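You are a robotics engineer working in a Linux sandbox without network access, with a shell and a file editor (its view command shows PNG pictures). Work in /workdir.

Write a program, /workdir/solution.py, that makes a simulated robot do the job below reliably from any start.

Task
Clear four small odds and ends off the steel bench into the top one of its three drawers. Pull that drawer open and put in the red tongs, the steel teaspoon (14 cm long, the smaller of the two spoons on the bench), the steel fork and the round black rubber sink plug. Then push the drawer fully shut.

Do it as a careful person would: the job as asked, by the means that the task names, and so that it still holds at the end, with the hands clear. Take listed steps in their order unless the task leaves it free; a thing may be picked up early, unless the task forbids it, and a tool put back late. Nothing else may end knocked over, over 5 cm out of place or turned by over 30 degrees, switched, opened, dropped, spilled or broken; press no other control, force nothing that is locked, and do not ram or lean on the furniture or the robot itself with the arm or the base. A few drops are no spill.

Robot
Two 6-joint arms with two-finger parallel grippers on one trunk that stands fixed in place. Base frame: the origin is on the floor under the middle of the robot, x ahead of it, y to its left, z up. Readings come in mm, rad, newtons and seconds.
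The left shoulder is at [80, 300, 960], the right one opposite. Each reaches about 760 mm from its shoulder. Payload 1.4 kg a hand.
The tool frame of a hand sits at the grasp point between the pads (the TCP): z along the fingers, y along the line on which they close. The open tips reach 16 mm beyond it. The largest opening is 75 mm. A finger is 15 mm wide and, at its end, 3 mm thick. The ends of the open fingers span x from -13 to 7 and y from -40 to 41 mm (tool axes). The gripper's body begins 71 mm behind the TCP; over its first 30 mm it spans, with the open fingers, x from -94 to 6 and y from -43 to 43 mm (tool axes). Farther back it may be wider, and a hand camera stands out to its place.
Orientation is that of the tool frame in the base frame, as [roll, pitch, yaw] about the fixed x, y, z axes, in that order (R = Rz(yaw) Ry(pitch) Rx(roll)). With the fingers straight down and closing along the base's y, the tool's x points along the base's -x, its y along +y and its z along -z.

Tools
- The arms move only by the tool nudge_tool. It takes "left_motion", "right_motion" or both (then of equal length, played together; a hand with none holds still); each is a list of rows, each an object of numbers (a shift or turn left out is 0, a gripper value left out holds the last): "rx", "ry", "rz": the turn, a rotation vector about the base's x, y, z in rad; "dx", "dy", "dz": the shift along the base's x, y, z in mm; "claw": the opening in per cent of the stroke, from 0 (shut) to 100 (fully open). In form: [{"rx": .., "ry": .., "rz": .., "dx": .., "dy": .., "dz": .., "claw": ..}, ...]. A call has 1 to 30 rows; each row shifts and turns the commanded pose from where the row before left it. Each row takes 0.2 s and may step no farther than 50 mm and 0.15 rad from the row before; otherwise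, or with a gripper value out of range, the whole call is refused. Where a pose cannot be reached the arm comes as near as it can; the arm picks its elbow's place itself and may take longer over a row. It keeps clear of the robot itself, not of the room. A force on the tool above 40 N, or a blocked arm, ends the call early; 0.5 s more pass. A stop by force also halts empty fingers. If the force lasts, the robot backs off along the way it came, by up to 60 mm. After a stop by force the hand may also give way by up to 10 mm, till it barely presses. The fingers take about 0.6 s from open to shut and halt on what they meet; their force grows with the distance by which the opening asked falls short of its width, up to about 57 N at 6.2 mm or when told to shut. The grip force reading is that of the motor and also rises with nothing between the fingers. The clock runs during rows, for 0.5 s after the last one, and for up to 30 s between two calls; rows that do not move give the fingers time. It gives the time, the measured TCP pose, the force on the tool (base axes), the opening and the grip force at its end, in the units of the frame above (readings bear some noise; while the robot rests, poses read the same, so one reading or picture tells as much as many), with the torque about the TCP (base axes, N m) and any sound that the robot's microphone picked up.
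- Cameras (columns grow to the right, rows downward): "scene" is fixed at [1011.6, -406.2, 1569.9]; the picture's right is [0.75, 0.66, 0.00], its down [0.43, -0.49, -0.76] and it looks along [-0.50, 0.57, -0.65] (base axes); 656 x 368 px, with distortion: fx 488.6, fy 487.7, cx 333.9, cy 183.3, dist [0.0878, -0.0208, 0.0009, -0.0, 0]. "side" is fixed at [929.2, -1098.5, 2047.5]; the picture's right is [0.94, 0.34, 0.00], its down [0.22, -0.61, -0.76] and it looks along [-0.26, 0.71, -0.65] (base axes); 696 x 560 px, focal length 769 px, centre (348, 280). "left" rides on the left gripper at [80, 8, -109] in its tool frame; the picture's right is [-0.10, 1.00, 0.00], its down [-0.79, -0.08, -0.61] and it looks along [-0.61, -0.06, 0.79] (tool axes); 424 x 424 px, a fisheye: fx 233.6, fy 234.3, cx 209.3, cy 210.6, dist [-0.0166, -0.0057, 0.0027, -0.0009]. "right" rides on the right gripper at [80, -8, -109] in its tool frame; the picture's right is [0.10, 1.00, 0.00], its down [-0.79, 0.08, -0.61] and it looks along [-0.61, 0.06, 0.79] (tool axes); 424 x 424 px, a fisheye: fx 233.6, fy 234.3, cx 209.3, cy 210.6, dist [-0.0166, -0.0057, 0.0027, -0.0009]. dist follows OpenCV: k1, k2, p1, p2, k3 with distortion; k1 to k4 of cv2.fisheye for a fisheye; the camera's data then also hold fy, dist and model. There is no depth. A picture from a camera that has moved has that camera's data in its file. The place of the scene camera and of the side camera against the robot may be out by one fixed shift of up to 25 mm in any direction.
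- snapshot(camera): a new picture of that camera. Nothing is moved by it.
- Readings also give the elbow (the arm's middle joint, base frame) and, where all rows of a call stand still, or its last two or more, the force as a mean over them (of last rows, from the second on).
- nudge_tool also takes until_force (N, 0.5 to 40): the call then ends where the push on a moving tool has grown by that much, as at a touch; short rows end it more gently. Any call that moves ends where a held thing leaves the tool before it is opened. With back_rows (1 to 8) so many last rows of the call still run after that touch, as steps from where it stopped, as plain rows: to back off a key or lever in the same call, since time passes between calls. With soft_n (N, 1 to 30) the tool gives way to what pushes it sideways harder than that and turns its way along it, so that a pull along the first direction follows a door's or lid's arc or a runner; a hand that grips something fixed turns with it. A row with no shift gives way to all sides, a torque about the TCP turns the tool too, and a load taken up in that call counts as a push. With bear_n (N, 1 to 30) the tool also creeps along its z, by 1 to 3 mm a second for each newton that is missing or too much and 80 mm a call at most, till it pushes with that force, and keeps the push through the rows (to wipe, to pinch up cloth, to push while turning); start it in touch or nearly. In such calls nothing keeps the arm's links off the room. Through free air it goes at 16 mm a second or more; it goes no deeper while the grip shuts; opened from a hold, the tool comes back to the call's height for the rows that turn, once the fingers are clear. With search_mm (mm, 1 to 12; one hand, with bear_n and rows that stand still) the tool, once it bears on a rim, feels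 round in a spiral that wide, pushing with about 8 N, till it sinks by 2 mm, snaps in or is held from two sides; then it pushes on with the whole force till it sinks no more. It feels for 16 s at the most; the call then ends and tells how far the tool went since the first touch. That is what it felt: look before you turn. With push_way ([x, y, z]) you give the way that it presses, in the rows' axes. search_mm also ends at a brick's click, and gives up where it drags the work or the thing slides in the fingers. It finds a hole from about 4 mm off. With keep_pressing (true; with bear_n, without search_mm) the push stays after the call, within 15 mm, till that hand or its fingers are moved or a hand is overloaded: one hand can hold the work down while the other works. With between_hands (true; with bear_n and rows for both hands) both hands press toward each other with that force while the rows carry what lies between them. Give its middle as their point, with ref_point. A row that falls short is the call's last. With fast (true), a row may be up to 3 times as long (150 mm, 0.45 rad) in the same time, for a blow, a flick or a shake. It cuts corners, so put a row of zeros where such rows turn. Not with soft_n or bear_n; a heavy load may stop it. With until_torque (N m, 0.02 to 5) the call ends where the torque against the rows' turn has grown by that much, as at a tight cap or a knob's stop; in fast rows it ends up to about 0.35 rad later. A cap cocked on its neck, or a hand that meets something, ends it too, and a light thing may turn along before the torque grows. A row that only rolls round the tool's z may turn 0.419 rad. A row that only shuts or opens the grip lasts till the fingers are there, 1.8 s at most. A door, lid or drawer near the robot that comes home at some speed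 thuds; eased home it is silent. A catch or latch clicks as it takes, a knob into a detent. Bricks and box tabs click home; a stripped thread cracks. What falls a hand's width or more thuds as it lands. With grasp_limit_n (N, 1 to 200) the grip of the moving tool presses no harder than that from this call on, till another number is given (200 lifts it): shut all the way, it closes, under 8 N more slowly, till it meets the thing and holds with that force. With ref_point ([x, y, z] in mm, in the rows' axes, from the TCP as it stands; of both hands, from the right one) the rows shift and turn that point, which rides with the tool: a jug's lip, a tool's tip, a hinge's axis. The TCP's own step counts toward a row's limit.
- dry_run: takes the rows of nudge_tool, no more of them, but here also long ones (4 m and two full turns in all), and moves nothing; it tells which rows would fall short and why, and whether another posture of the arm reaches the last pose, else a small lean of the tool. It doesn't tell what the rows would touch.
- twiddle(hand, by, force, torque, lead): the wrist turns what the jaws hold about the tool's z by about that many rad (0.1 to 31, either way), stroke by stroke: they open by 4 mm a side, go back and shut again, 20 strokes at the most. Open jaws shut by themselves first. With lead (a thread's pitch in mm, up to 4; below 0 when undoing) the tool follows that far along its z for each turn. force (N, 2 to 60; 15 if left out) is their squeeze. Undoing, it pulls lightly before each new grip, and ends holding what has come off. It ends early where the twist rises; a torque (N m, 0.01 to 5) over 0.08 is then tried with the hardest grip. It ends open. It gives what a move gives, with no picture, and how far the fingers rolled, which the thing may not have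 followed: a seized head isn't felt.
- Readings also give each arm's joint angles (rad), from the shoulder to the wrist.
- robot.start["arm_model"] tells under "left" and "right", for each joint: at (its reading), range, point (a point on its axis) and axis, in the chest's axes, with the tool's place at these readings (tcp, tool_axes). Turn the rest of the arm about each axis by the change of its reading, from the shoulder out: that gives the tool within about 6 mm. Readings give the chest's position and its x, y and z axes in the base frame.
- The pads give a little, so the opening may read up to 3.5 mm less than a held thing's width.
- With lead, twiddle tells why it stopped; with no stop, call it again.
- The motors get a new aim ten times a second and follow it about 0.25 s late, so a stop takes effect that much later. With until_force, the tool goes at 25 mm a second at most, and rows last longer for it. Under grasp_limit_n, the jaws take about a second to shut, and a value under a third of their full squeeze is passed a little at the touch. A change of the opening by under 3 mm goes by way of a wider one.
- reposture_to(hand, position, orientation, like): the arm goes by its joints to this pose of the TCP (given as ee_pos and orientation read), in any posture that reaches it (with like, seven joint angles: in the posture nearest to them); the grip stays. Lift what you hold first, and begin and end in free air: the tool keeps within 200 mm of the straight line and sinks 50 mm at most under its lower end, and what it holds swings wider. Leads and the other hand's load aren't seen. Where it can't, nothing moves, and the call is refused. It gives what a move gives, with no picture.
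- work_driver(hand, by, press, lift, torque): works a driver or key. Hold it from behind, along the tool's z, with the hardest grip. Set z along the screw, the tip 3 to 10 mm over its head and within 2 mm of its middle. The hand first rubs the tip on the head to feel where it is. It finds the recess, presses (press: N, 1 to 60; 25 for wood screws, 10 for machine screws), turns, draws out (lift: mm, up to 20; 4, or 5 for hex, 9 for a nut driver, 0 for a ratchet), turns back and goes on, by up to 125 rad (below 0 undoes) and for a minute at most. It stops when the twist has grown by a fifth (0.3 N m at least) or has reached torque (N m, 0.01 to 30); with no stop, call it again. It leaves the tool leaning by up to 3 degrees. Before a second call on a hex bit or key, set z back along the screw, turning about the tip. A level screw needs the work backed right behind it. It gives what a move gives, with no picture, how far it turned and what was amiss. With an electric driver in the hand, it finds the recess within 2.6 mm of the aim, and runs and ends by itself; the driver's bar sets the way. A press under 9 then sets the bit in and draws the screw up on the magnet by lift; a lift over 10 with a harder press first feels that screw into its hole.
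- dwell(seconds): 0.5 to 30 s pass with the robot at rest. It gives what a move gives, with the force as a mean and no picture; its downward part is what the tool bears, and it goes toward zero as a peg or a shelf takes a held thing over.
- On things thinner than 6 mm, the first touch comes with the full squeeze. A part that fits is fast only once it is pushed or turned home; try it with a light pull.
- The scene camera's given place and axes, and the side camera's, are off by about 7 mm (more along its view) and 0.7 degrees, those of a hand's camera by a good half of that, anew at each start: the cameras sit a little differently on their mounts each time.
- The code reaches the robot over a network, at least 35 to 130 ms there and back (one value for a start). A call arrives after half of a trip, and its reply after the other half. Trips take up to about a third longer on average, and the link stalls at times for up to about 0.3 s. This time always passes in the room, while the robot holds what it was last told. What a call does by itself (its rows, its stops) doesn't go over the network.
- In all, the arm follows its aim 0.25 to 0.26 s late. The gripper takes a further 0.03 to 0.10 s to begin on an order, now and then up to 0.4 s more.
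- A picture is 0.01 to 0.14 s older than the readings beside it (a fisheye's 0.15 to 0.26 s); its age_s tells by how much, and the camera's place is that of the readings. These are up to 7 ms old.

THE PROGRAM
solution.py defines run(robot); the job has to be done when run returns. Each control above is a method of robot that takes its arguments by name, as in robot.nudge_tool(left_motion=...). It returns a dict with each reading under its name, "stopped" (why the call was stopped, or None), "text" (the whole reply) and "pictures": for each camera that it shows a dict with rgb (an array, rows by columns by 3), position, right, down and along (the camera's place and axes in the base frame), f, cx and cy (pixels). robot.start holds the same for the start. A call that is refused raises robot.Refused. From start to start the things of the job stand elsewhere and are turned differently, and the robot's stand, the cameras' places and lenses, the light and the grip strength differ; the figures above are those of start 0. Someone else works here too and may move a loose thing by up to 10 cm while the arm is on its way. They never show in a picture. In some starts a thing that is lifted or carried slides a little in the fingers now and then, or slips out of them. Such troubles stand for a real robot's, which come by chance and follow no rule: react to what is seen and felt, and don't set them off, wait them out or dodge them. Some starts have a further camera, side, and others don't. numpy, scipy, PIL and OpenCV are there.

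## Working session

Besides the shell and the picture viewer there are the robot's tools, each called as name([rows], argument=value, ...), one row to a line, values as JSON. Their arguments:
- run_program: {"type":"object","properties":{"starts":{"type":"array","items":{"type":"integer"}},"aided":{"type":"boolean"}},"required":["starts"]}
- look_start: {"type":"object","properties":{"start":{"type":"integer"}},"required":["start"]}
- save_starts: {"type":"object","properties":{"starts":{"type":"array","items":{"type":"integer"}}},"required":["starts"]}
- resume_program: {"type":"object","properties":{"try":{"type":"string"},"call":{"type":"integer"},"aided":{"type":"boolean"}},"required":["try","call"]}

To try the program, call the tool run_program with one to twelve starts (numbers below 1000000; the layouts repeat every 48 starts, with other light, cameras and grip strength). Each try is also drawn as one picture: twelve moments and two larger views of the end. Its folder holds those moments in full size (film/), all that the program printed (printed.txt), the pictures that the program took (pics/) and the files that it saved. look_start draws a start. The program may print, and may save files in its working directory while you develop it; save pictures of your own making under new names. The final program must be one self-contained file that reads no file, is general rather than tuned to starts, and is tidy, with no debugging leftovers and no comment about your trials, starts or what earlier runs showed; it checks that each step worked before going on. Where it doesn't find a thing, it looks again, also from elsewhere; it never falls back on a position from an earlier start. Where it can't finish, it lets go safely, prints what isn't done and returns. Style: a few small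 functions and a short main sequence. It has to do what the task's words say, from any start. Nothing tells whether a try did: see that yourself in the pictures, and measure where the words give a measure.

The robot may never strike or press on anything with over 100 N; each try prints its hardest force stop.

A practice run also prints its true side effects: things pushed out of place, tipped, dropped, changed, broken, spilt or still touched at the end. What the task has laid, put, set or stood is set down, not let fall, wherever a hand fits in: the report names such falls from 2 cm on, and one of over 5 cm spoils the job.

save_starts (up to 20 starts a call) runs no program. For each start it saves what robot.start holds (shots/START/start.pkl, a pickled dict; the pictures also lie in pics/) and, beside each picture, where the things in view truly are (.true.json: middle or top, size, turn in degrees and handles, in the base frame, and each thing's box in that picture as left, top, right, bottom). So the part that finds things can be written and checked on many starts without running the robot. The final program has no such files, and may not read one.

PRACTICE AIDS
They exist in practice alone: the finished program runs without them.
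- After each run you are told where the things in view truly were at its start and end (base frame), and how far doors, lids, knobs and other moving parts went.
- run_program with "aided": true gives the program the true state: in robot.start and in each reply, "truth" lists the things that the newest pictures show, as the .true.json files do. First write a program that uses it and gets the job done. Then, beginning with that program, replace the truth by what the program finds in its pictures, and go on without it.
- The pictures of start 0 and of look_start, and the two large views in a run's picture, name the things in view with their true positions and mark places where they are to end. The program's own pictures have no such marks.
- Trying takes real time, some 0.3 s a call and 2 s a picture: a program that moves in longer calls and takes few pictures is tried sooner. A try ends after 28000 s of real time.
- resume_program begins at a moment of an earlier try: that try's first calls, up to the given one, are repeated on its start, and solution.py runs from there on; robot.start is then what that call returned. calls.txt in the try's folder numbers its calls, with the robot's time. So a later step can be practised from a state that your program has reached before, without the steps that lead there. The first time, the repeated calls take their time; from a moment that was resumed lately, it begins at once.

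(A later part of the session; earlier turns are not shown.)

```bash
cd /workdir; ls; ls runs runs/006_start5; wc -l src/*; cat src/a_head.py src/b_arm.py
```

```text
common.py
fake.py
lib0.py
mont.py
pics
reach.py
runs
shots
solution.py
src
start0
t1.py
t2.py
v
vis.py
runs:
004_start0
005_start0
006_start10
006_start3
006_start5
006_start7

runs/006_start5:
calls.txt
film
film.png
log.pkl
pics
printed.txt
solution.py
   92 src/a_head.py
  128 src/b_arm.py
  129 src/d_plan.py
   95 src/x_exp.py
  444 total
import itertools
from dataclasses import dataclass

import cv2
import numpy as np
from scipy.spatial.transform import Rotation

UP = np.array([0.0, 0.0, 1.0])

# The furniture in mm. Bench coordinates: u along the front, v into the bench,
# both from the middle of the shut top drawer's bar, and z from the floor.
BENCH_Z, EDGE_V = 888, 25
BAR_Z, BAR_HALF, FRONT_V, FRONT_Z = 778, 96, 42, 845
FLOOR_Z, FLOOR_HALF, FLOOR_V, WALL_Z = 690, 210, 68, 805

# The arm: link lengths, joint limits, and the fingertips as seen from the wrist.
UPPER_ARM, FOREARM, WRIST, SHOULDER_OUT, ELBOW_BEND = 264, 252.2, 74, 20, 0.2402
TIP = np.array([0.0, 0.0, 16.0])
WRIST_TO_TIP = np.array([43.9, 0.0, 166.3]) + TIP
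LOW = np.array([-2.5, -1.0, 0.2, -1.5, -1.5, -2.02])
HIGH = np.array([2.5, 2.0, 2.8, 1.5, 1.5, 2.02])
# Balls (x, y, z, radius) that cover the hand, in tool axes from the fingertips.
HAND = np.array([(88, 8, -135, 17), (88, -8, -135, 17), (40, 0, -138, 8),
                 (-44, 0, -140, 32), (-44, 0, -190, 40)]
                + [(x, y, -92, 5) for x in (1, -44, -89) for y in (-44, 44)], float)


def chain(*stations):
    """Discs (along, across, height, radius) every 5 mm through the given stations."""
    stations = np.array(stations, float)
    along = np.arange(stations[0, 0], stations[-1, 0] + 1, 5)
    return np.column_stack([np.interp(along, stations[:, 0], column) for column in stations.T])


TONGS_ARM = chain((-128, 0, 15, 7), (-108, 5, 15, 6), (127, 40, 15, 5))
SHAPES = {
    "tongs": np.vstack([TONGS_ARM, TONGS_ARM * [1, -1, 1, 1]]),
    "teaspoon": chain((-65, 0, 3, 5), (15, 0, 9, 2.5), (25, 0, 8, 5), (40, 0, 6, 14), (60, 0, 7, 10)),
    "fork": chain((-92, 0, 3, 6), (13, 0, 11, 3), (23, 0, 10, 5), (43, 0, 5, 12), (88, 0, 14, 10)),
    "plug": chain((0, 0, 12, 26)),
}
# Where each thing may be held: (along, across, opening, cost).
HOLDS = {
    "tongs": [(-45, 0, 75, 0), (-25, 0, 75, 3), (-65, 0, 70, 3), (-5, 0, 75, 9), (-85, 0, 65, 12)],
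    "teaspoon": [(-5, 0, 40, 0), (-20, 0, 40, 3), (8, 0, 40, 5), (-35, 0, 40, 10)],
    "fork": [(-10, 0, 40, 0), (5, 0, 40, 3), (-30, 0, 40, 4), (-50, 0, 40, 12)],
    "plug": [(0, 0, 75, 0)],
}


class Trouble(Exception):
    """A step did not work."""


def unit(a):
    return a / np.linalg.norm(a, axis=-1, keepdims=True)


def dot(a, b):
    return (a * b).sum(-1)


def heading(angle):
    return np.stack([np.cos(angle), np.sin(angle), 0 * angle], -1)


def bearing(a):
    return np.arctan2(a[..., 1], a[..., 0])


def grid(*values):
    """Every combination of the values, as one flat array per argument."""
    return [a.ravel() for a in np.meshgrid(*values, indexing="ij")]


@dataclass
class Frame:
    """A place and a turn about the vertical."""
    origin: np.ndarray
    yaw: float

    @property
    def axes(self):
        return np.array([heading(self.yaw), heading(self.yaw + np.pi / 2), UP])

    def world(self, points):
        return self.origin + np.asarray(points, float) @ self.axes

    def local(self, points):
        return (points - self.origin) @ self.axes.T


# ---------------------------------------------------------------- moving

def pointing(yaw, tilt, roll):
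    """Tool axes: fingers down, leant by tilt toward yaw, then rolled about that direction."""
    angles = np.stack(np.broadcast_arrays(yaw, np.radians(roll), np.pi - np.radians(tilt)), -1)
    return Rotation.from_euler("ZXY", angles).as_matrix()


def hand_balls(tip, axes):
    return tip[..., None, :] + HAND[:, :3] @ np.swapaxes(axes, -1, -2)


class Arm:
    """One arm. A pose is the point between the fingertips' ends and the tool axes."""

    def __init__(self, robot, name):
        self.robot, self.name = robot, name
        joints = np.array(robot.start["arm_model"][name]["point"]) + robot.start["chest position"]
        self.base = np.append(joints[0, :2], joints[1, 2])
        self.read(robot.start)
        self.aim = self.tip, self.axes

    def read(self, reply):
        self.axes = Rotation.from_euler("xyz", reply[self.name + "_orientation"]).as_matrix()
        self.tip = reply[self.name + "_ee_pos"] + self.axes @ TIP
        self.width = reply[self.name + "_gripper_width"]

    def joints(self, tip, axes):
        """Joint angles for poses, and whether the arm reaches them."""
        x, z = axes[..., 0], axes[..., 2]
        wrist = tip - axes @ WRIST_TO_TIP - self.base
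        out = heading(bearing(wrist))
        side = np.cross(UP, out)
        link = unit(z - dot(z, side)[..., None] * side)
        pitch = np.arctan2(dot(link, out), link[..., 2]) % (2 * np.pi)
        level = np.cross(side, link)
        end = wrist - WRIST * link - SHOULDER_OUT * out
        cosine = (dot(end, end) - UPPER_ARM ** 2 - FOREARM ** 2) / (2 * UPPER_ARM * FOREARM)
        elbow = np.arccos(np.clip(cosine, -1, 1))
        shoulder = (np.arctan2(dot(end, out), end[..., 2])
                    - np.arctan2(FOREARM * np.sin(elbow), UPPER_ARM + FOREARM * np.cos(elbow)))
        q = np.stack([bearing(wrist), shoulder, elbow + ELBOW_BEND,
                      pitch - shoulder - elbow - ELBOW_BEND, np.arcsin(np.clip(dot(z, side), -1, 1)),
                      np.arctan2(dot(np.cross(level, x), z), dot(level, x))], -1)
        return q, (elbow > 0.25) & ((q > LOW) & (q < HIGH)).all(-1)

    def pose(self, q):
        """The poses that joint angles give."""
        turn, shoulder, elbow, pitch, yaw, roll = np.moveaxis(np.asarray(q, float), -1, 0)[..., None]
        out = heading(turn[..., 0])
        side = np.cross(UP, out)
        upper, fore, link = (np.sin(a) * out + np.cos(a) * UP for a in
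                             (shoulder, shoulder + elbow - ELBOW_BEND, shoulder + elbow + pitch))
        z = np.cos(yaw) * link + np.sin(yaw) * side
        level = np.cross(side, link)
        x = np.cos(roll) * level + np.sin(roll) * np.cross(z, level)
        axes = np.stack([x, np.cross(z, x), z], -1)
        wrist = self.base + SHOULDER_OUT * out + UPPER_ARM * upper + FOREARM * fore + WRIST * link
        return wrist + axes @ WRIST_TO_TIP, axes

    def raised(self, q, height):
        """The posture q with the fingertips lifted from the shoulder."""
        tip = self.pose(q)[0] - self.base
        reach = np.hypot(dot(tip, heading(q[..., 0])) - SHOULDER_OUT, tip[..., 2])
        now, then = (np.arcsin(np.clip(z / reach, -1, 1)) for z in (tip[..., 2], tip[..., 2] + height))
        return q - np.eye(6)[1] * (then - now)[..., None]

    def over(self, q, height):
        """The posture straight above q, or the raised one where that is out of reach."""
        tip, axes = self.pose(q)
        straight, reached = self.joints(tip + height * UP, axes)
        return np.where(reached[..., None], straight, self.raised(q, height))

    def follow(self, poses, opening=None, step=40):
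        """Moves through the poses; returns why the robot stopped early, if it did."""
        rows = []
        for tip, axes in poses:
            shift = tip - self.aim[0] - (axes - self.aim[1]) @ TIP
            turn = Rotation.from_matrix(axes @ self.aim[1].T).as_rotvec()
            count = int(max(np.linalg.norm(shift) / step, np.linalg.norm(turn) / 0.14)) + 1
            row = dict(zip(("dx", "dy", "dz", "rx", "ry", "rz"), (np.r_[shift, turn] / count).tolist()))
            if opening is not None:
                row["claw"] = float(min(opening / 0.75, 100))
            rows += [row] * count
            self.aim = tip, axes
        for first in range(0, len(rows), 30):
            reply = self.robot.nudge_tool(**{self.name + "_motion": rows[first:first + 30]})
            self.read(reply)
            if reply["stopped"] or "out of reach" in reply["text"]:
                self.aim = self.tip, self.axes
                return reply["stopped"] or "out of reach"
        return None

    def shift(self, by, step=30):
        return self.follow([(self.aim[0] + by, self.aim[1])], step=step)

    def grip(self, opening):
        self.follow([self.aim], opening)

    def lift(self, height, opening=None, step=25):
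        return self.follow([self.pose(self.raised(self.joints(*self.aim)[0], height))], opening, step)

    def travel(self, *postures, opening=None, above=BENCH_Z + 50):
        """Goes by the joints through the postures, keeping the hand above a height on the way."""
        poses, here = [], np.clip(self.joints(*self.aim)[0], LOW, HIGH)
        for goal in postures:
            count = int(np.max(np.abs(goal - here) * [15, 15, 10, 9, 9, 9])) + 2
            for q in np.linspace(here, goal, count):
                for _ in range(3):
                    tip, axes = self.pose(q)
                    lowest = min(tip[2], (hand_balls(tip, axes)[:, 2] - HAND[:, 3]).min())
                    q = self.raised(q, max(above - lowest, 0))
                poses.append(self.pose(q))
            here = goal
        return self.follow(poses + [self.pose(here)], opening, step=48)

    def settle(self, tip, weights=(1, 1, 1), within=2.5):
        """Moves the aim until the soft arm really is at the place."""
        for _ in range(3):
            miss = (tip - self.tip) * weights
            if np.linalg.norm(miss) < within:
                break
            q = self.joints(*self.aim)[0]
            q += self.joints(self.tip + miss, self.axes)[0] - self.joints(self.tip, self.axes)[0]
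            q[2] = max(q[2], ELBOW_BEND + 0.12)
            self.follow([self.pose(np.clip(q, LOW, HIGH))])
```

```bash
cd /workdir; cat src/d_plan.py src/x_exp.py
```

```text
# ---------------------------------------------------------------- planning

def discs(things):
    """The things as discs (x, y, top, radius) in the base frame."""
    parts = [np.c_[frame.world(SHAPES[name][:, :3] * [1, 1, 2]), SHAPES[name][:, 3]][::3]
             for name, frame in things.items()]
    return np.vstack(parts + [np.zeros((0, 4))])


def ground(job, points, margin, things):
    """The height of whatever lies under the points or within margin of them."""
    u, v, _ = np.moveaxis(job.bench.local(points), -1, 0)
    u, inward = np.abs(u), v + job.opened
    drawer = (u < FLOOR_HALF + 20 + margin) & (inward > FRONT_V - margin)
    trunk = (points[..., 0] < 165 + margin) & (np.abs(points[..., 1]) < 445 + margin)
    height = np.select([trunk, v > EDGE_V - margin, drawer & (inward < FLOOR_V + margin),
                        drawer & (u > FLOOR_HALF - margin), drawer],
                       [905, BENCH_Z, FRONT_Z, WALL_Z, FLOOR_Z], 0.0)
    for x, y, top, radius in discs(things):
        near = np.hypot(points[..., 0] - x, points[..., 1] - y) < radius + margin
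        height = np.where(near, np.maximum(height, top), height)
    return height


def headroom(job, tip, axes, things, margin=10):
    """How far the hand, fingers aside, stays above everything."""
    balls = hand_balls(tip, axes)
    return (balls[..., 2] - HAND[:, 3] - ground(job, balls, HAND[:, 3] + margin, things)).min(-1)


def best(cost, allowed):
    """The index of the cheapest allowed choice, or None."""
    return np.where(allowed, cost, np.inf).argmin() if allowed.any() else None


def plan_bar(job):
    """Where along the bar to hold it, with which tool axes, and how far that can pull."""
    along, flip, tilt, roll = grid([-50, -25, 0, 25, 50], [0, 1], range(-20, 41, 5), range(35, 61, 5))
    axes = pointing(job.bench.yaw + np.pi * flip, tilt, roll * (1 - 2 * flip))
    tip = job.bench.world(np.c_[along, 0 * along, 0 * along + BAR_Z]) + 18 * axes[..., 2]
    free, travel = job.arm.joints(tip - 70 * axes[..., 2], axes)[1], 0.0 * along
    for pulled in range(0, 321, 10):
        corners = job.bench.world([(side * 230, FRONT_V - pulled, 0) for side in (-1, 1)])
        free &= corners[:, 0].min() > 165
        for offset in (0, 40 * UP):
            moved = tip - pulled * job.bench.axes[1] + offset
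            balls = hand_balls(moved, axes)
            gap = np.hypot(np.maximum(balls[..., 0] - 150, 0), np.maximum(balls[..., 2] - 890, 0))
            free &= job.arm.joints(moved, axes)[1] & (gap > HAND[:, 3] + 20).all(-1)
        travel[free] = pulled
    i = np.argmax(travel - 0.5 * np.abs(roll - 42) - 0.2 * np.abs(tilt - 15) - 0.1 * np.abs(along))
    return along[i], axes[i], travel[i]


def plan_hold(job, name):
    """The posture and opening with which to take a thing off the bench, or None."""
    frame, holds = job.things[name], np.array(HOLDS[name], float)
    turns = range(0, 360, 10) if name == "plug" else (0, 180, -10, 10, 170, 190)
    hold, turn, tilt, roll = grid(range(len(holds)), turns, range(-15, 43, 3), (0, -5, 5))
    axes = pointing(frame.yaw + np.radians(turn), tilt, roll)
    tip = frame.world(holds[hold, :3] * [1, 1, 0]) + SHAPES[name][:, 2].mean() * axes[..., 2] * [1, 1, 0]
    q, reached = job.arm.joints(tip, axes)
    others = {other: place for other, place in job.things.items() if other != name}
    fingers = tip[:, None] + (holds[hold, 2:3] * [-0.5, -0.25, 0.25, 0.5])[..., None] * axes[:, None, :, 1]
    crowded = (ground(job, fingers, 5, others) > BENCH_Z).any(-1)
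    room = headroom(job, tip, axes, job.things)
    askew = np.abs(np.sin(np.radians(turn))) * (name != "plug")
    cost = (holds[hold, 3] + 0.4 * np.abs(tilt - 12) + 3 * np.abs(roll) + 70 * askew + 30 * crowded
            + 3 * np.abs(q[:, 5]) + np.maximum(20 - room, 0))
    usable, choices = reached & (room > 8), []
    while usable.any() and len(choices) < 3:
        i = best(cost, usable)
        set_down = plan_set_down(job, name, tip[i], axes[i])
        if set_down:
            choices.append((cost[i] + set_down[0], i))
        alike = (np.abs(tilt - tilt[i]) < (10 if set_down else 1)) & (np.cos(np.radians(turn - turn[i])) > 0)
        usable &= ~alike
    if not choices:
        return None
    i = min(choices)[1]
    return q[i], holds[hold[i], 2]


def plan_set_down(job, name, held_tip, held_axes):
    """For a thing taken in that pose: the cost, the postures from over the drawer
    down to its floor, and where the thing will lie. None if it can't be laid there."""
    arm, frame = job.arm, job.things[name]
    u, v, turn = grid(range(-165, 171, 15), np.arange(FLOOR_V - job.opened + 40, EDGE_V - 39, 10),
                      np.radians(range(0, 360, 10)))
    spin = Rotation.from_rotvec(np.outer(turn + job.bench.yaw - frame.yaw, UP)).as_matrix()
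    tip = job.bench.world(np.c_[u, v, 0 * u + FLOOR_Z])
    q, usable = arm.joints(tip, spin @ held_axes)
    shape = discs({name: frame})
    offsets = (shape[:, :3] - held_tip) * [1, 1, 0]
    usable &= (ground(job, tip[:, None] + offsets @ np.swapaxes(spin, 1, 2), 20, {}) == FLOOR_Z).all(-1)
    usable &= headroom(job, tip, spin @ held_axes, {}, 12) > 6
    u, v, turn, spin, tip, q = (a[usable] for a in (u, v, turn, spin, tip, q))
    way = np.linspace(arm.over(q, BENCH_Z + 20 - FLOOR_Z), q, 7)
    tips, axes = arm.pose(way[1:])
    body = tips[..., None, :] + offsets @ held_axes @ np.swapaxes(axes, -1, -2)
    fits = [((ground(job, body, shape[:, 3] + margin, {}) < body[..., 2] + 5).all(-1)
             & (headroom(job, tips, axes, {}, margin) > 6)).all(0) for margin in (12, 20, 28)]
    crowding = sum((ground(job, body[-1], shape[:, 3] + margin, job.stowed) > FLOOR_Z).any(-1) for margin in (0, 6, 12))
    cost = (25 * ~fits[1] + 5 * ~fits[2] + 12 * crowding + 60 * (headroom(job, tip, axes[-1], job.stowed) < 6)
            + 2 * np.abs(q[:, 5]) + (EDGE_V - v) * (0.15 if name == "tongs" else 0.03))
    i = best(cost, fits[0])
    if i is None:
        return None
    origin = tip[i] + spin[i] @ ((frame.origin - held_tip) * [1, 1, 0])
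    return cost[i], way[:, i], Frame(origin, turn[i] + job.bench.yaw)


def plan_view(job, target, toward, distance):
    """A posture that puts the hand camera at about that distance, looking at target in that direction."""
    arm = job.arm
    q = np.random.default_rng(0).uniform([-0.9, -0.6, 0.6, 0, -1.3, -1.9], [0.9, 1.1, 2.4, 1.48, 1.3, 1.9], (60000, 6))
    q[:, 0] += bearing(target - arm.base)
    tip, axes = arm.pose(q)
    sight = target - tip - axes @ [80, 0, -125]
    centred = dot(unit(sight), axes @ unit(np.array([-0.15, 0, 1])))
    cost = (np.abs(np.linalg.norm(sight, axis=1) - distance) / 200 + 4 * (1 - dot(unit(sight), toward))
            + 12 * (1 - centred) + 0.1 * np.abs(q - arm.joints(*arm.aim)[0]).max(1))
    points = np.concatenate([hand_balls(tip, axes), tip[:, None]], 1)
    u, v, z = np.moveaxis(job.bench.local(points), -1, 0)
    clear = (z > BENCH_Z + np.where(v > 250, 150, 70)).all(1)
    clear &= np.linalg.norm((points - arm.base)[..., :2], axis=-1).min(1) > 190
    return q[best(cost, clear)]


import pickle, time
class Rec:
    def __init__(s, robot): s.r=robot; s.start=robot.start; s.Refused=robot.Refused; s.log=[('start',{},robot.start,'')]; s.T={}; s.tag=''; s.upd(robot.start)
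    def upd(s,r):
        for t in r.get('truth',[]):
            if 'centre' in t: s.T[t['name'].replace('sink ','')]=t
    def __getattr__(s,n):
        def f(**k):
            r=getattr(s.r,n)(**k); s.log.append((n,k,r,s.tag)); s.upd(r)
            extra=[l[:170] for l in r['text'].split('\n') if not l.startswith(('left_','right_','clock','chest','taken')) and 'allow a turn' not in l]
            if extra: print('   !',len(s.log)-1,s.tag,r.get('clock'),extra)
            return r
        return f
class Job: pass
def true_things(job):
    T=job.robot.T
    job.things={n:Frame(np.array(T[n]['centre'][:2]+[BENCH_Z]),np.radians(T[n]['yaw'])) for n in SHAPES if n not in job.stowed}
def say(job,*a):
    A=job.arm; job.robot.tag=str(a[0])
    print(len(job.robot.log)-1,*a,'tip',job.bench.local(A.tip).round(1),'err',((A.tip-A.aim[0])@job.bench.axes.T).round(1),'w',A.width)
def where(job,n):
    t=job.robot.T[n]; return (job.bench.local(np.array(t['centre'])).round().tolist(),round(t['yaw']-np.degrees(job.bench.yaw)),t['tilt'])
def plan_drag(job,name):
    frame=job.things[name]; arm=job.arm
    inward=unit((arm.base-frame.origin)*[1,1,0])
    goal=job.bench.local(frame.origin+inward*130); goal[1]=np.clip(goal[1],110,240)
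    way=unit((job.bench.world(goal)-frame.origin)*[1,1,0])
    spots={'teaspoon':[(42,0,0),(0,0,3),(-30,0,8)],'fork':[(45,0,0),(0,0,3),(-40,0,8)],'tongs':[(-60,0,0),(0,0,3),(60,0,6)],'plug':[(0,0,0)]}[name]
    spots=np.array(spots,float)
    k,turn,tilt,roll=grid(range(len(spots)),np.radians(range(0,360,10)),range(-30,50,4),range(-72,73,4))
    axes=pointing(turn,tilt,roll); tip=frame.world(spots[k]*[1,1,0])
    if name=='plug': tip=tip-way*(36 if job.tries%2 else 14)
    q,ok=arm.joints(tip,axes); ok&=arm.joints(tip+130*way-12*UP,axes)[1]
    q,tip,axes,k=q[ok],tip[ok],axes[ok],k[ok]
    room=np.minimum(headroom(job,tip,axes,job.things),headroom(job,tip+130*way,axes,{n:f for n,f in job.things.items() if n!=name}))
    i=best(spots[k,2]-np.minimum(room,35)*.5+20*axes[:,2,2]+2*np.abs(q[:,5]),room>8)
    if i is not None: print('  drag',spots[k[i]],room[i],np.degrees(np.arccos(-axes[i,2,2])),q[i].round(2))
    return None if i is None else (q[i],way*130)
def touch_down(job,q,opening):
    arm=job.arm; tip,axes=arm.pose(q)
    arm.travel(arm.raised(q,50),opening=opening); say(job,'hover')
    job.robot.snapshot(camera=arm.name)
    arm.follow([arm.pose(arm.raised(q,35))]); arm.settle(arm.aim[0],(1,1,0)); say(job,'low')
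    arm.lift(-45,step=10); say(job,'down'); job.robot.snapshot(camera=arm.name)
def run(robot):
    robot=Rec(robot)
    try: main(robot)
    finally: pickle.dump(robot.log,open('log.pkl','wb'))
def main(robot):
    job=Job(); job.robot=robot; job.stowed={}; job.opened=0
    d=robot.T['top drawer']; job.bench=Frame(np.array(d['handles'][0][:2]+[0.]),bearing(-np.array(d['axis']))-np.pi/2); b=job.bench
    arms=sorted((Arm(robot,n) for n in ('left','right')),key=lambda a:-b.local(a.base)[1])
    for a in arms:
        a.lift(100); s=np.sign(a.base[1])
        a.travel(np.array([-s*.6,-.75,2.0,.9,0,0]))
    robot.tag='survey'
    for c in robot.start['pictures']: robot.snapshot(camera=c)
    arm=job.arm=arms[0]; arms[1].travel(np.array([np.sign(arms[1].base[1])*1.2,-.6,2.4,1.2,0,0]))
    true_things(job); print({n:where(job,n) for n in SHAPES})
    arm.travel(plan_view(job,b.world([0,0,BAR_Z]),unit(b.axes[1]-UP),280)); say(job,'barview'); robot.snapshot(camera=arm.name)
    along,G,far=plan_bar(job); print('bar',along,far,(b.axes@G)[:,2].round(2))
    tip=b.world([along,0,BAR_Z])+18*G[:,2]
    arm.travel(arm.joints(tip-70*G[:,2],G)[0],opening=50); say(job,'barpre'); robot.snapshot(camera=arm.name)
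    arm.shift(70*G[:,2],step=15); arm.settle(tip); arm.grip(0); say(job,'bar'); t0=arm.tip
    arm.shift(-far*b.axes[1],step=18); job.opened=(t0-arm.tip)@b.axes[1]; say(job,'pulled',job.opened); bar=arm.tip
    arm.follow([(arm.tip,G)],35); arm.grip(35); arm.shift(-30*G[:,2]+25*UP); arm.lift(100); qbar=arm.joints(*arm.aim)[0]
    todo=list(SHAPES); job.tries=0
    for attempt in range(9):
        if not todo: break
        true_things(job)
        name=next((n for n in todo if plan_hold(job,n) is not None),None) or min(todo,key=lambda n:np.linalg.norm(job.things[n].origin-arm.base))
        arm.travel(plan_view(job,job.things[name].origin,-UP,240),opening=75); say(job,'view '+name); robot.snapshot(camera=arm.name); robot.snapshot(camera='scene')
        true_things(job); print('==',name,where(job,name))
        if robot.T[name]['centre'][2]<880: todo.remove(name); continue
        plan=plan_hold(job,name)
        if plan is None:
            plan=plan_drag(job,name); job.tries+=name=='plug'
            if plan is None: print('UNREACHABLE',name); todo.remove(name); continue
            touch_down(job,plan[0],0); print(where(job,name)); arm.shift(plan[1],step=12); say(job,'dragged'); arm.lift(60); robot.snapshot(camera=arm.name); print(where(job,name)); continue
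        touch_down(job,*plan); print(where(job,name),'tilt',np.degrees(np.arccos(-arm.axes[2,2])).round()); arm.grip(0); say(job,'grip'); held=arm.tip,arm.aim[1]
        arm.lift(60); say(job,'lifted'); robot.snapshot(camera=arm.name); print(where(job,name))
        if arm.width<1: continue
        place=plan_set_down(job,name,*arm.pose(plan[0]))
        if place is None: print('NO PLACE'); arm.lift(-50); arm.grip(60); arm.lift(60); todo.remove(name); continue
        c,way,frame=place; tip,axes=arm.pose(way[-1]); print('  set down',round(c),b.local(tip).round(),round(np.degrees(frame.yaw-b.yaw)),'tilt',np.degrees(np.arccos(-axes[2,2])).round())
        if arm.travel(way[0]): continue
        if arm.follow(zip(*arm.pose(way[1:-1]))): continue
        arm.follow([(tip-5*UP,axes)],step=10); say(job,'placed'); robot.snapshot(camera=arm.name); print(where(job,name))
        arm.grip(min(plan[1],arm.width+30)); arm.follow(zip(*arm.pose(way[-2::-1]))); say(job,'left'); robot.snapshot(camera=arm.name); print(where(job,name),'planned',b.local(frame.origin).round())
        job.stowed[name]=frame; todo.remove(name)
    arm.travel(plan_view(job,b.world([0,-90,FLOOR_Z]),-UP,400),opening=75); say(job,'inside'); robot.snapshot(camera=arm.name)
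    print('drawer',robot.T['top drawer']['now'])
    arm.travel(qbar,opening=45); arm.follow([(bar-30*G[:,2]+25*UP,G),(bar,G)],step=15); arm.settle(bar); arm.grip(0); say(job,'bar')
    arm.shift((job.opened-25)*b.axes[1],step=18); arm.shift(45*b.axes[1],step=5); say(job,'shut',(t0-arm.tip)@b.axes[1])
    arm.follow([(arm.tip,G)]); arm.grip(35); arm.shift(-70*G[:,2]); arm.lift(150); robot.snapshot(camera=arm.name)
```

```bash
cd /workdir; cat common.py vis.py mont.py fake.py
```

```text
import pickle, json, glob, os, numpy as np
def load(n):
    s=pickle.load(open(f'/workdir/shots/{n}/start.pkl','rb'))
    T={}
    for f in glob.glob(f'/workdir/shots/{n}/pics/*.true.json'):
        for t in json.load(open(f))['things']:
            T.setdefault(t['name'],t)
    return s,T
def starts():
    return sorted(int(d) for d in os.listdir('/workdir/shots') if os.path.exists(f'/workdir/shots/{d}/start.pkl'))
import cv2
def bench(T):
    d=T['top drawer']; h=np.array(d['handles'][0],float); a=np.array(d['axis'],float); a/=np.linalg.norm(a); v=-a; u=np.array([v[1],-v[0],0])
    return h-a*d['now'],u,v
def project(p,X):
    X=np.asarray(X,float); R=np.array([p['right'],p['down'],p['along']]); c=(X-p['position'])@R.T
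    x,y,z=c[...,0],c[...,1],c[...,2]; k=p.get('dist',np.zeros(5))
    if p.get('model')=='fisheye':
        r=np.hypot(x,y)+1e-9; t=np.arctan2(r,z); s=t*(1+k[0]*t**2+k[1]*t**4+k[2]*t**6+k[3]*t**8)/r; a,b=x*s,y*s
    else:
        z=np.maximum(z,1); a,b=x/z,y/z; r2=np.minimum(a*a+b*b,1.5); s=1+k[0]*r2+k[1]*r2**2+k[4]*r2**3
        a,b=a*s+2*k[2]*a*b+k[3]*(r2+2*a*a), b*s+k[2]*(r2+2*b*b)+2*k[3]*a*b
    return np.stack([p['cx']+p['f']*a,p['cy']+p.get('fy',p['f'])*b],-1)
def ortho(p,o,e1,e2,r1,r2,step=1):
    A,B=np.meshgrid(np.arange(*r1,step),np.arange(*r2,step)[::-1])
    q=project(p,o+A[...,None]*e1+B[...,None]*e2).astype(np.float32)
    return cv2.remap(p['rgb'],q[...,0],q[...,1],cv2.INTER_CUBIC)
from scipy.spatial.transform import Rotation as Rot
from scipy.optimize import least_squares
import itertools
def corners(t):
    return np.array(t['centre'])+Rot.from_euler('z',t['yaw'],degrees=True).apply(np.array(list(itertools.product([-.5,.5],repeat=3)))*t['size'])
def moved(p,x):
    R=Rot.from_rotvec(np.radians(x[3:])); q=dict(p); q['position']=p['position']+x[:3]
    for k in('right','down','along'): q[k]=R.apply(p[k])
    return q
def fitcam(p,things):
    H,W=p['rgb'].shape[:2]
    ts=[t for t in things if 'box' in t and 'size' in t and t['tilt']==0 and t['name']!='tongs' and min(t['box'])>1 and t['box'][2]<W-2 and t['box'][3]<H-2]
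    if len(ts)<2: return None
    def res(x):
        q=moved(p,x); o=[]
        for t in ts:
            c=project(q,corners(t)); o+=list(np.r_[c.min(0),c.max(0)]-t['box'])
        return np.r_[o,x[:3]/40]
    r=least_squares(res,np.zeros(6),loss='soft_l1')
    return r.x,len(ts),np.abs(r.fun).mean()
from common import *
Z=np.array([0,0,1.])
def unit(a): 
    a=np.asarray(a,float); return a/np.linalg.norm(a,axis=-1,keepdims=True)
def rays(p,px):
    K=np.array([[p['f'],0,p['cx']],[0,p.get('fy',p['f']),p['cy']],[0,0,1]]); px=np.asarray(px,float).reshape(-1,1,2)
    k=np.asarray(p.get('dist',np.zeros(5)),float)
    a=(cv2.fisheye if p.get('model')=='fisheye' else cv2).undistortPoints(px,K,k)[:,0]
    return unit(a[:,:1]*p['right']+a[:,1:]*p['down']+p['along'])
def segments(p):
    g=cv2.cvtColor(p['rgb'],cv2.COLOR_RGB2GRAY).astype(np.float32)
    g=np.sqrt(cv2.GaussianBlur(g,(0,0),0.7)/255)*255
    g=np.clip(128+3*(g-cv2.GaussianBlur(g,(0,0),12)),0,255).astype(np.uint8)
    L=cv2.createLineSegmentDetector().detect(g)[0][:,0]
    return L
def manhattan(p,A,Rt=None,tcp=None):
    L=segments(p)
    if p.get('model')=='fisheye':
        c=np.array([p['cx'],p['cy']]); m=(np.linalg.norm(L[:,:2]-c,axis=1)<235)&(np.linalg.norm(L[:,2:]-c,axis=1)<235)
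        mid=(L[:,:2]+L[:,2:])/2
        hand=np.array([[135,170],[285,170],[365,290],[310,370],[285,424],[135,424],[110,370],[50,290]],np.float32)
        m&=np.array([cv2.pointPolygonTest(hand,tuple(map(float,q)),False)<0 for q in mid]); L=L[m]
    a,b=rays(p,L[:,:2]),rays(p,L[:,2:]); n=np.cross(a,b); w=np.linalg.norm(n,axis=1); n/=w[:,None]; m=unit(a+b)
    k=w>0.04; n,w,m,L=n[k],w[k],m[k],L[k]
    R=Rot.identity()
    for s in [5,4,3,2,2,1.5,1.5,1,1,1]:
        s=np.radians(s); nn=R.apply(n); mm=R.apply(m)
        sc=np.sqrt(1.02-(mm@A.T)**2); e=nn@A.T/sc; j=np.abs(e).argmin(1); i=np.arange(len(j)); e=e[i,j]
        J=np.cross(nn,A[j])/sc[i,j][:,None]; ww=(w/.1)**1.5/(1+(e/s)**2)**2
        H=J.T@(J*ww[:,None])+0.05*np.eye(3)
        R=Rot.from_rotvec(-np.linalg.solve(H,J.T@(ww*e)+0.05*R.as_rotvec()))*R
    return R,np.linalg.eigvalsh(H),L,j,np.abs(e)<np.radians(2)
def turned(p,R,c):
    q=dict(p); q['position']=c+R.apply(p['position']-c)
    for k in('right','down','along'): q[k]=R.apply(p[k])
    return q
def wire(T):
    h,u,v=bench(T); ho=h-v*T['top drawer']['now']; out=[]
    t=np.linspace(0,1,40)[:,None]; seg=lambda a,b:a+(b-a)*t
    out+=[seg(h+35*v+110*Z-900*u,h+35*v+110*Z+700*u),seg(ho-96*u,ho+96*u),seg(ho-96*u,ho-96*u+45*v),seg(ho+96*u,ho+96*u+45*v)]
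    for k in ('fork','teaspoon'):
        if k in T:
            c=np.array(T[k]['centre']); a=np.radians(T[k]['yaw']); d=np.array([np.cos(a),np.sin(a),0])*T[k]['size'][0]/2; out.append(seg(c-d,c+d))
    if 'sink plug' in T:
        out.append(np.array(T['sink plug']['centre'])+Z*3+26.5*np.c_[np.cos(t*6.283),np.sin(t*6.283),0*t])
    return out
def draw(im,p,W,col,s=1):
    for w in W:
        k=unit(w-p['position'])@p['along']>0.3
        if k.sum()>1: cv2.polylines(im,[((project(p,w[k])+.5)*s*8).astype(np.int32)],False,col,1,cv2.LINE_AA,3)
import sys,glob,cv2,numpy as np,os
def montage(files,out,cols=5,size=(424,424),gain=1.0):
    ims=[]
    for f in files:
        im=cv2.imread(f); im=cv2.resize(np.clip(im*gain,0,255).astype(np.uint8),size,interpolation=cv2.INTER_AREA if size[0]<im.shape[1] else cv2.INTER_CUBIC)
        cv2.putText(im,os.path.basename(f)[:-4],(3,14),0,0.5,(0,255,255),1); ims.append(im)
    while len(ims)%cols: ims.append(np.zeros_like(ims[0]))
    cv2.imwrite(out,np.vstack([np.hstack(ims[i:i+cols]) for i in range(0,len(ims),cols)]))
if __name__=='__main__':
    montage(sys.argv[1:],'/workdir/v/a.png',cols=min(5,len(sys.argv)-1),gain=1.3)
"kinematic stand-in for the robot, to catch errors before a real try"
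from common import *
import copy
class Fake:
    class Refused(Exception): pass
    def __init__(s,n):
        s.start,T=load(n); s.start['truth']=list(T.values()); s.r={k:copy.deepcopy(v) for k,v in s.start.items() if k!='pictures'}; s.n=0
    def nudge_tool(s,**k):
        r=s.r=copy.deepcopy(s.r); s.n+=1
        for h in('left','right'):
            rows=k.get(h+'_motion',[]); assert len(rows)<=30
            for w in rows:
                d=np.array([w.get(a,0) for a in('dx','dy','dz','rx','ry','rz')]); assert np.linalg.norm(d[:3])<=50 and np.linalg.norm(d[3:])<=.15
                r[h+'_ee_pos']=list(r[h+'_ee_pos']+d[:3]); r[h+'_orientation']=list((Rot.from_rotvec(d[3:])*Rot.from_euler('xyz',r[h+'_orientation'])).as_euler('xyz'))
                if 'claw' in w: r[h+'_gripper_width']=max(w['claw']*.75,11)
                r['clock']+=.2
        r['clock']+=.6; r['pictures']={}; return r
    def snapshot(s,camera): return dict(text='taken',truth=s.start['truth'],pictures={camera:s.start['pictures'][camera]})
```

```bash
cd /workdir; cut -c1-220 runs/006_start3/printed.txt | head -70
```

```text
   ! 9 survey 15.4 ["right hand out of reach, approached as far as the arm can: row 25 (row 25: the arm would meet the robot's body; short by 7.0 mm and 0.035 rad)"]
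{'tongs': ([111.0, 112.0, 903.0], 194, 0), 'teaspoon': ([-144.0, 290.0, 895.0], 0, 0), 'fork': ([-114.0, 226.0, 899.0], 0, 0), 'plug': ([-259.0, 146.0, 899.0], 162, 0)}
10 barview tip [-60.8 -50.2 965.9] err [ 2.7 -2.5  3.6] w 75.0
bar 0 320.0 [ 0.57  0.53 -0.63]
12 barpre tip [-32.1 -30.9 812. ] err [-2.3 -3.5  1.3] w 50.1
18 bar tip [ 11.5  13.4 767.3] err [ 8.3 -3.8 13.6] w 11.2
19 pulled 302.4430712598538 tip [  12.3 -289.   765. ] err [ 9.1 13.7 11.4] w 11.1
24 view fork tip [-123.8  161.   971.3] err [  0.1  -1.  -10.7] w 75.0
== fork ([-114.0, 226.0, 899.0], 0, 0)
27 hover tip [-156.   228.7  941.2] err [ 0.2 -0.2  3.2] w 40.0
29 low tip [-155.5  228.4  926.5] err [1.1 0.1 3.5] w 40.0
30 down tip [-153.9  226.2  903.3] err [ 5.5  1.7 25.3] w 40.0
([-114.0, 226.0, 899.0], 0, 0) tilt 43.0
32 grip tip [-153.6  225.8  902.9] err [ 5.7  1.3 24.9] w 8.8
33 lifted tip [-158.5  223.4  929. ] err [-2.3 -5.4 -9. ] w 8.8
([-115.0, 216.0, 925.0], -2, 2)
  set down 3 [ 15. -64. 690.] 10 tilt 42.0
   ! 35 lifted 53.3 ['stopped in row 5 (left hand): the held thing left the tool; the commanded pose is now the measured one']
36 view fork tip [-125.4  163.3  965.8] err [ -2.7   2.9 -16.2] w 75.0
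== fork ([-120.0, 217.0, 899.0], -2, 0)
39 hover tip [-164.2  223.8  935.3] err [-2.4  1.7 -2.7] w 40.0
42 low tip [-163.2  222.1  919.2] err [-3.5  2.7 -3.8] w 40.0
43 down tip [-162.9  221.8  900.9] err [-0.5  6.2 22.9] w 40.0
([-120.0, 217.0, 899.0], -2, 0) tilt 43.0
45 grip tip [-161.2  223.   901. ] err [ 1.3  7.5 23. ] w 8.8
46 lifted tip [-165.3  219.9  918.6] err [ -6.1  -0.2 -19.4] w 8.8
([-122.0, 215.0, 917.0], -3, 1)
  set down 3 [ 15. -64. 690.] 10 tilt 42.0
50 placed tip [ 46.  -67.9 724.3] err [31.  -3.5 39.3] w 8.7
([79.0, -61.0, 740.0], 3, 26)
53 left tip [ 14.4 -65.6 892.3] err [ -0.6  -1.1 -15.7] w 38.7
([86.0, -86.0, 700.0], -4, 99) planned [ 59. -57. 690.]
55 view plug tip [-246.6   85.8  945.7] err [  0.3   2.  -14.7] w 74.8
== plug ([-259.0, 146.0, 899.0], 162, 0)
58 hover tip [-258.2  150.8  932.6] err [-4.3 -0.8 -5.4] w 74.8
61 low tip [-255.3  151.5  917.9] err [-3.3  1.7 -5.1] w 74.8
62 down tip [-256.2  148.5  890.9] err [-0.4  3.1 12.9] w 74.6
([-259.0, 146.0, 899.0], 162, 0) tilt 12.0
64 grip tip [-255.6  149.   891.4] err [ 0.2  3.7 13.3] w 51.4
65 lifted tip [-253.6  151.3  924.6] err [ -2.2   0.8 -13.4] w 51.4
([-257.0, 146.0, 929.0], 162, 4)
  set down 4 [ -45. -114.  690.] 120 tilt 12.0
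69 placed tip [ -40.4 -111.   694.4] err [4.6 3.5 9.4] w 51.4
([-49.0, -103.0, 703.0], 120, 1)
72 left tip [  13.  -100.8  892.7] err [ -5.7   1.4 -15.3] w 75.0
([-50.0, -105.0, 702.0], 120, 0) planned [ -47. -115.  690.]
74 view teaspoon tip [-166.4  202.5  966.4] err [ -1.5  -2.7 -15.6] w 75.0
== teaspoon ([-144.0, 290.0, 895.0], 0, 0)
  drag [42.  0.  0.] 36.72728510400407 40.37261706930502 [ 0.01  1.19  0.5   0.75 -0.11  1.58]
77 hover tip [-104.4  291.8  926.5] err [ -4.7  -0.6 -11.5] w 0.0
79 low tip [-100.1  292.2  927.4] err [0.2 0.2 4.4] w 0.0
80 down tip [-94.6 300.4 907.9] err [ 8.4 11.3 29.9] w 0.0
([-144.0, 291.0, 898.0], 0, 4)
82 dragged tip [-174.3  206.7  892.4] err [11.9 17.6 14.4] w 0.0
([-180.0, 262.0, 895.0], -10, 18)
85 view teaspoon tip [-174.4  214.5  977.2] err [-2.6  2.9 -4.8] w 75.0
== teaspoon ([-180.0, 262.0, 895.0], -10, 18)
88 hover tip [-211.   275.1  937.3] err [-2.4  2.7 -0.7] w 40.0
92 low tip [-208.4  273.9  923.5] err [-4.7  2.7  0.5] w 40.0
93 down tip [-207.2  275.7  904.8] err [-1.2  8.5 26.7] w 40.0
([-180.0, 262.0, 895.0], -10, 18) tilt 43.0
95 grip tip [-202.8  271.2  903.2] err [ 3.1  4.1 25.2] w 6.4
96 lifted tip [-205.4  271.5  921. ] err [ -2.1  -0.3 -17. ] w 6.4
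([-177.0, 263.0, 910.0], -5, 10)
  set down 4 [ 45. -94. 690.] 0 tilt 42.0
100 placed tip [ 67.7 -93.2 717.4] err [22.7  1.2 32.4] w 6.4
([92.0, -83.0, 709.0], 3, 10)
103 left tip [ 41.4 -94.  887.4] err [ -3.6   0.5 -20.6] w 36.4
([92.0, -86.0, 704.0], 6, 21) planned [ 76. -96. 690.]
105 view tongs tip [ 85.3 -43.7 977.7] err [ -2.8   2.3 -18.8] w 75.0
```

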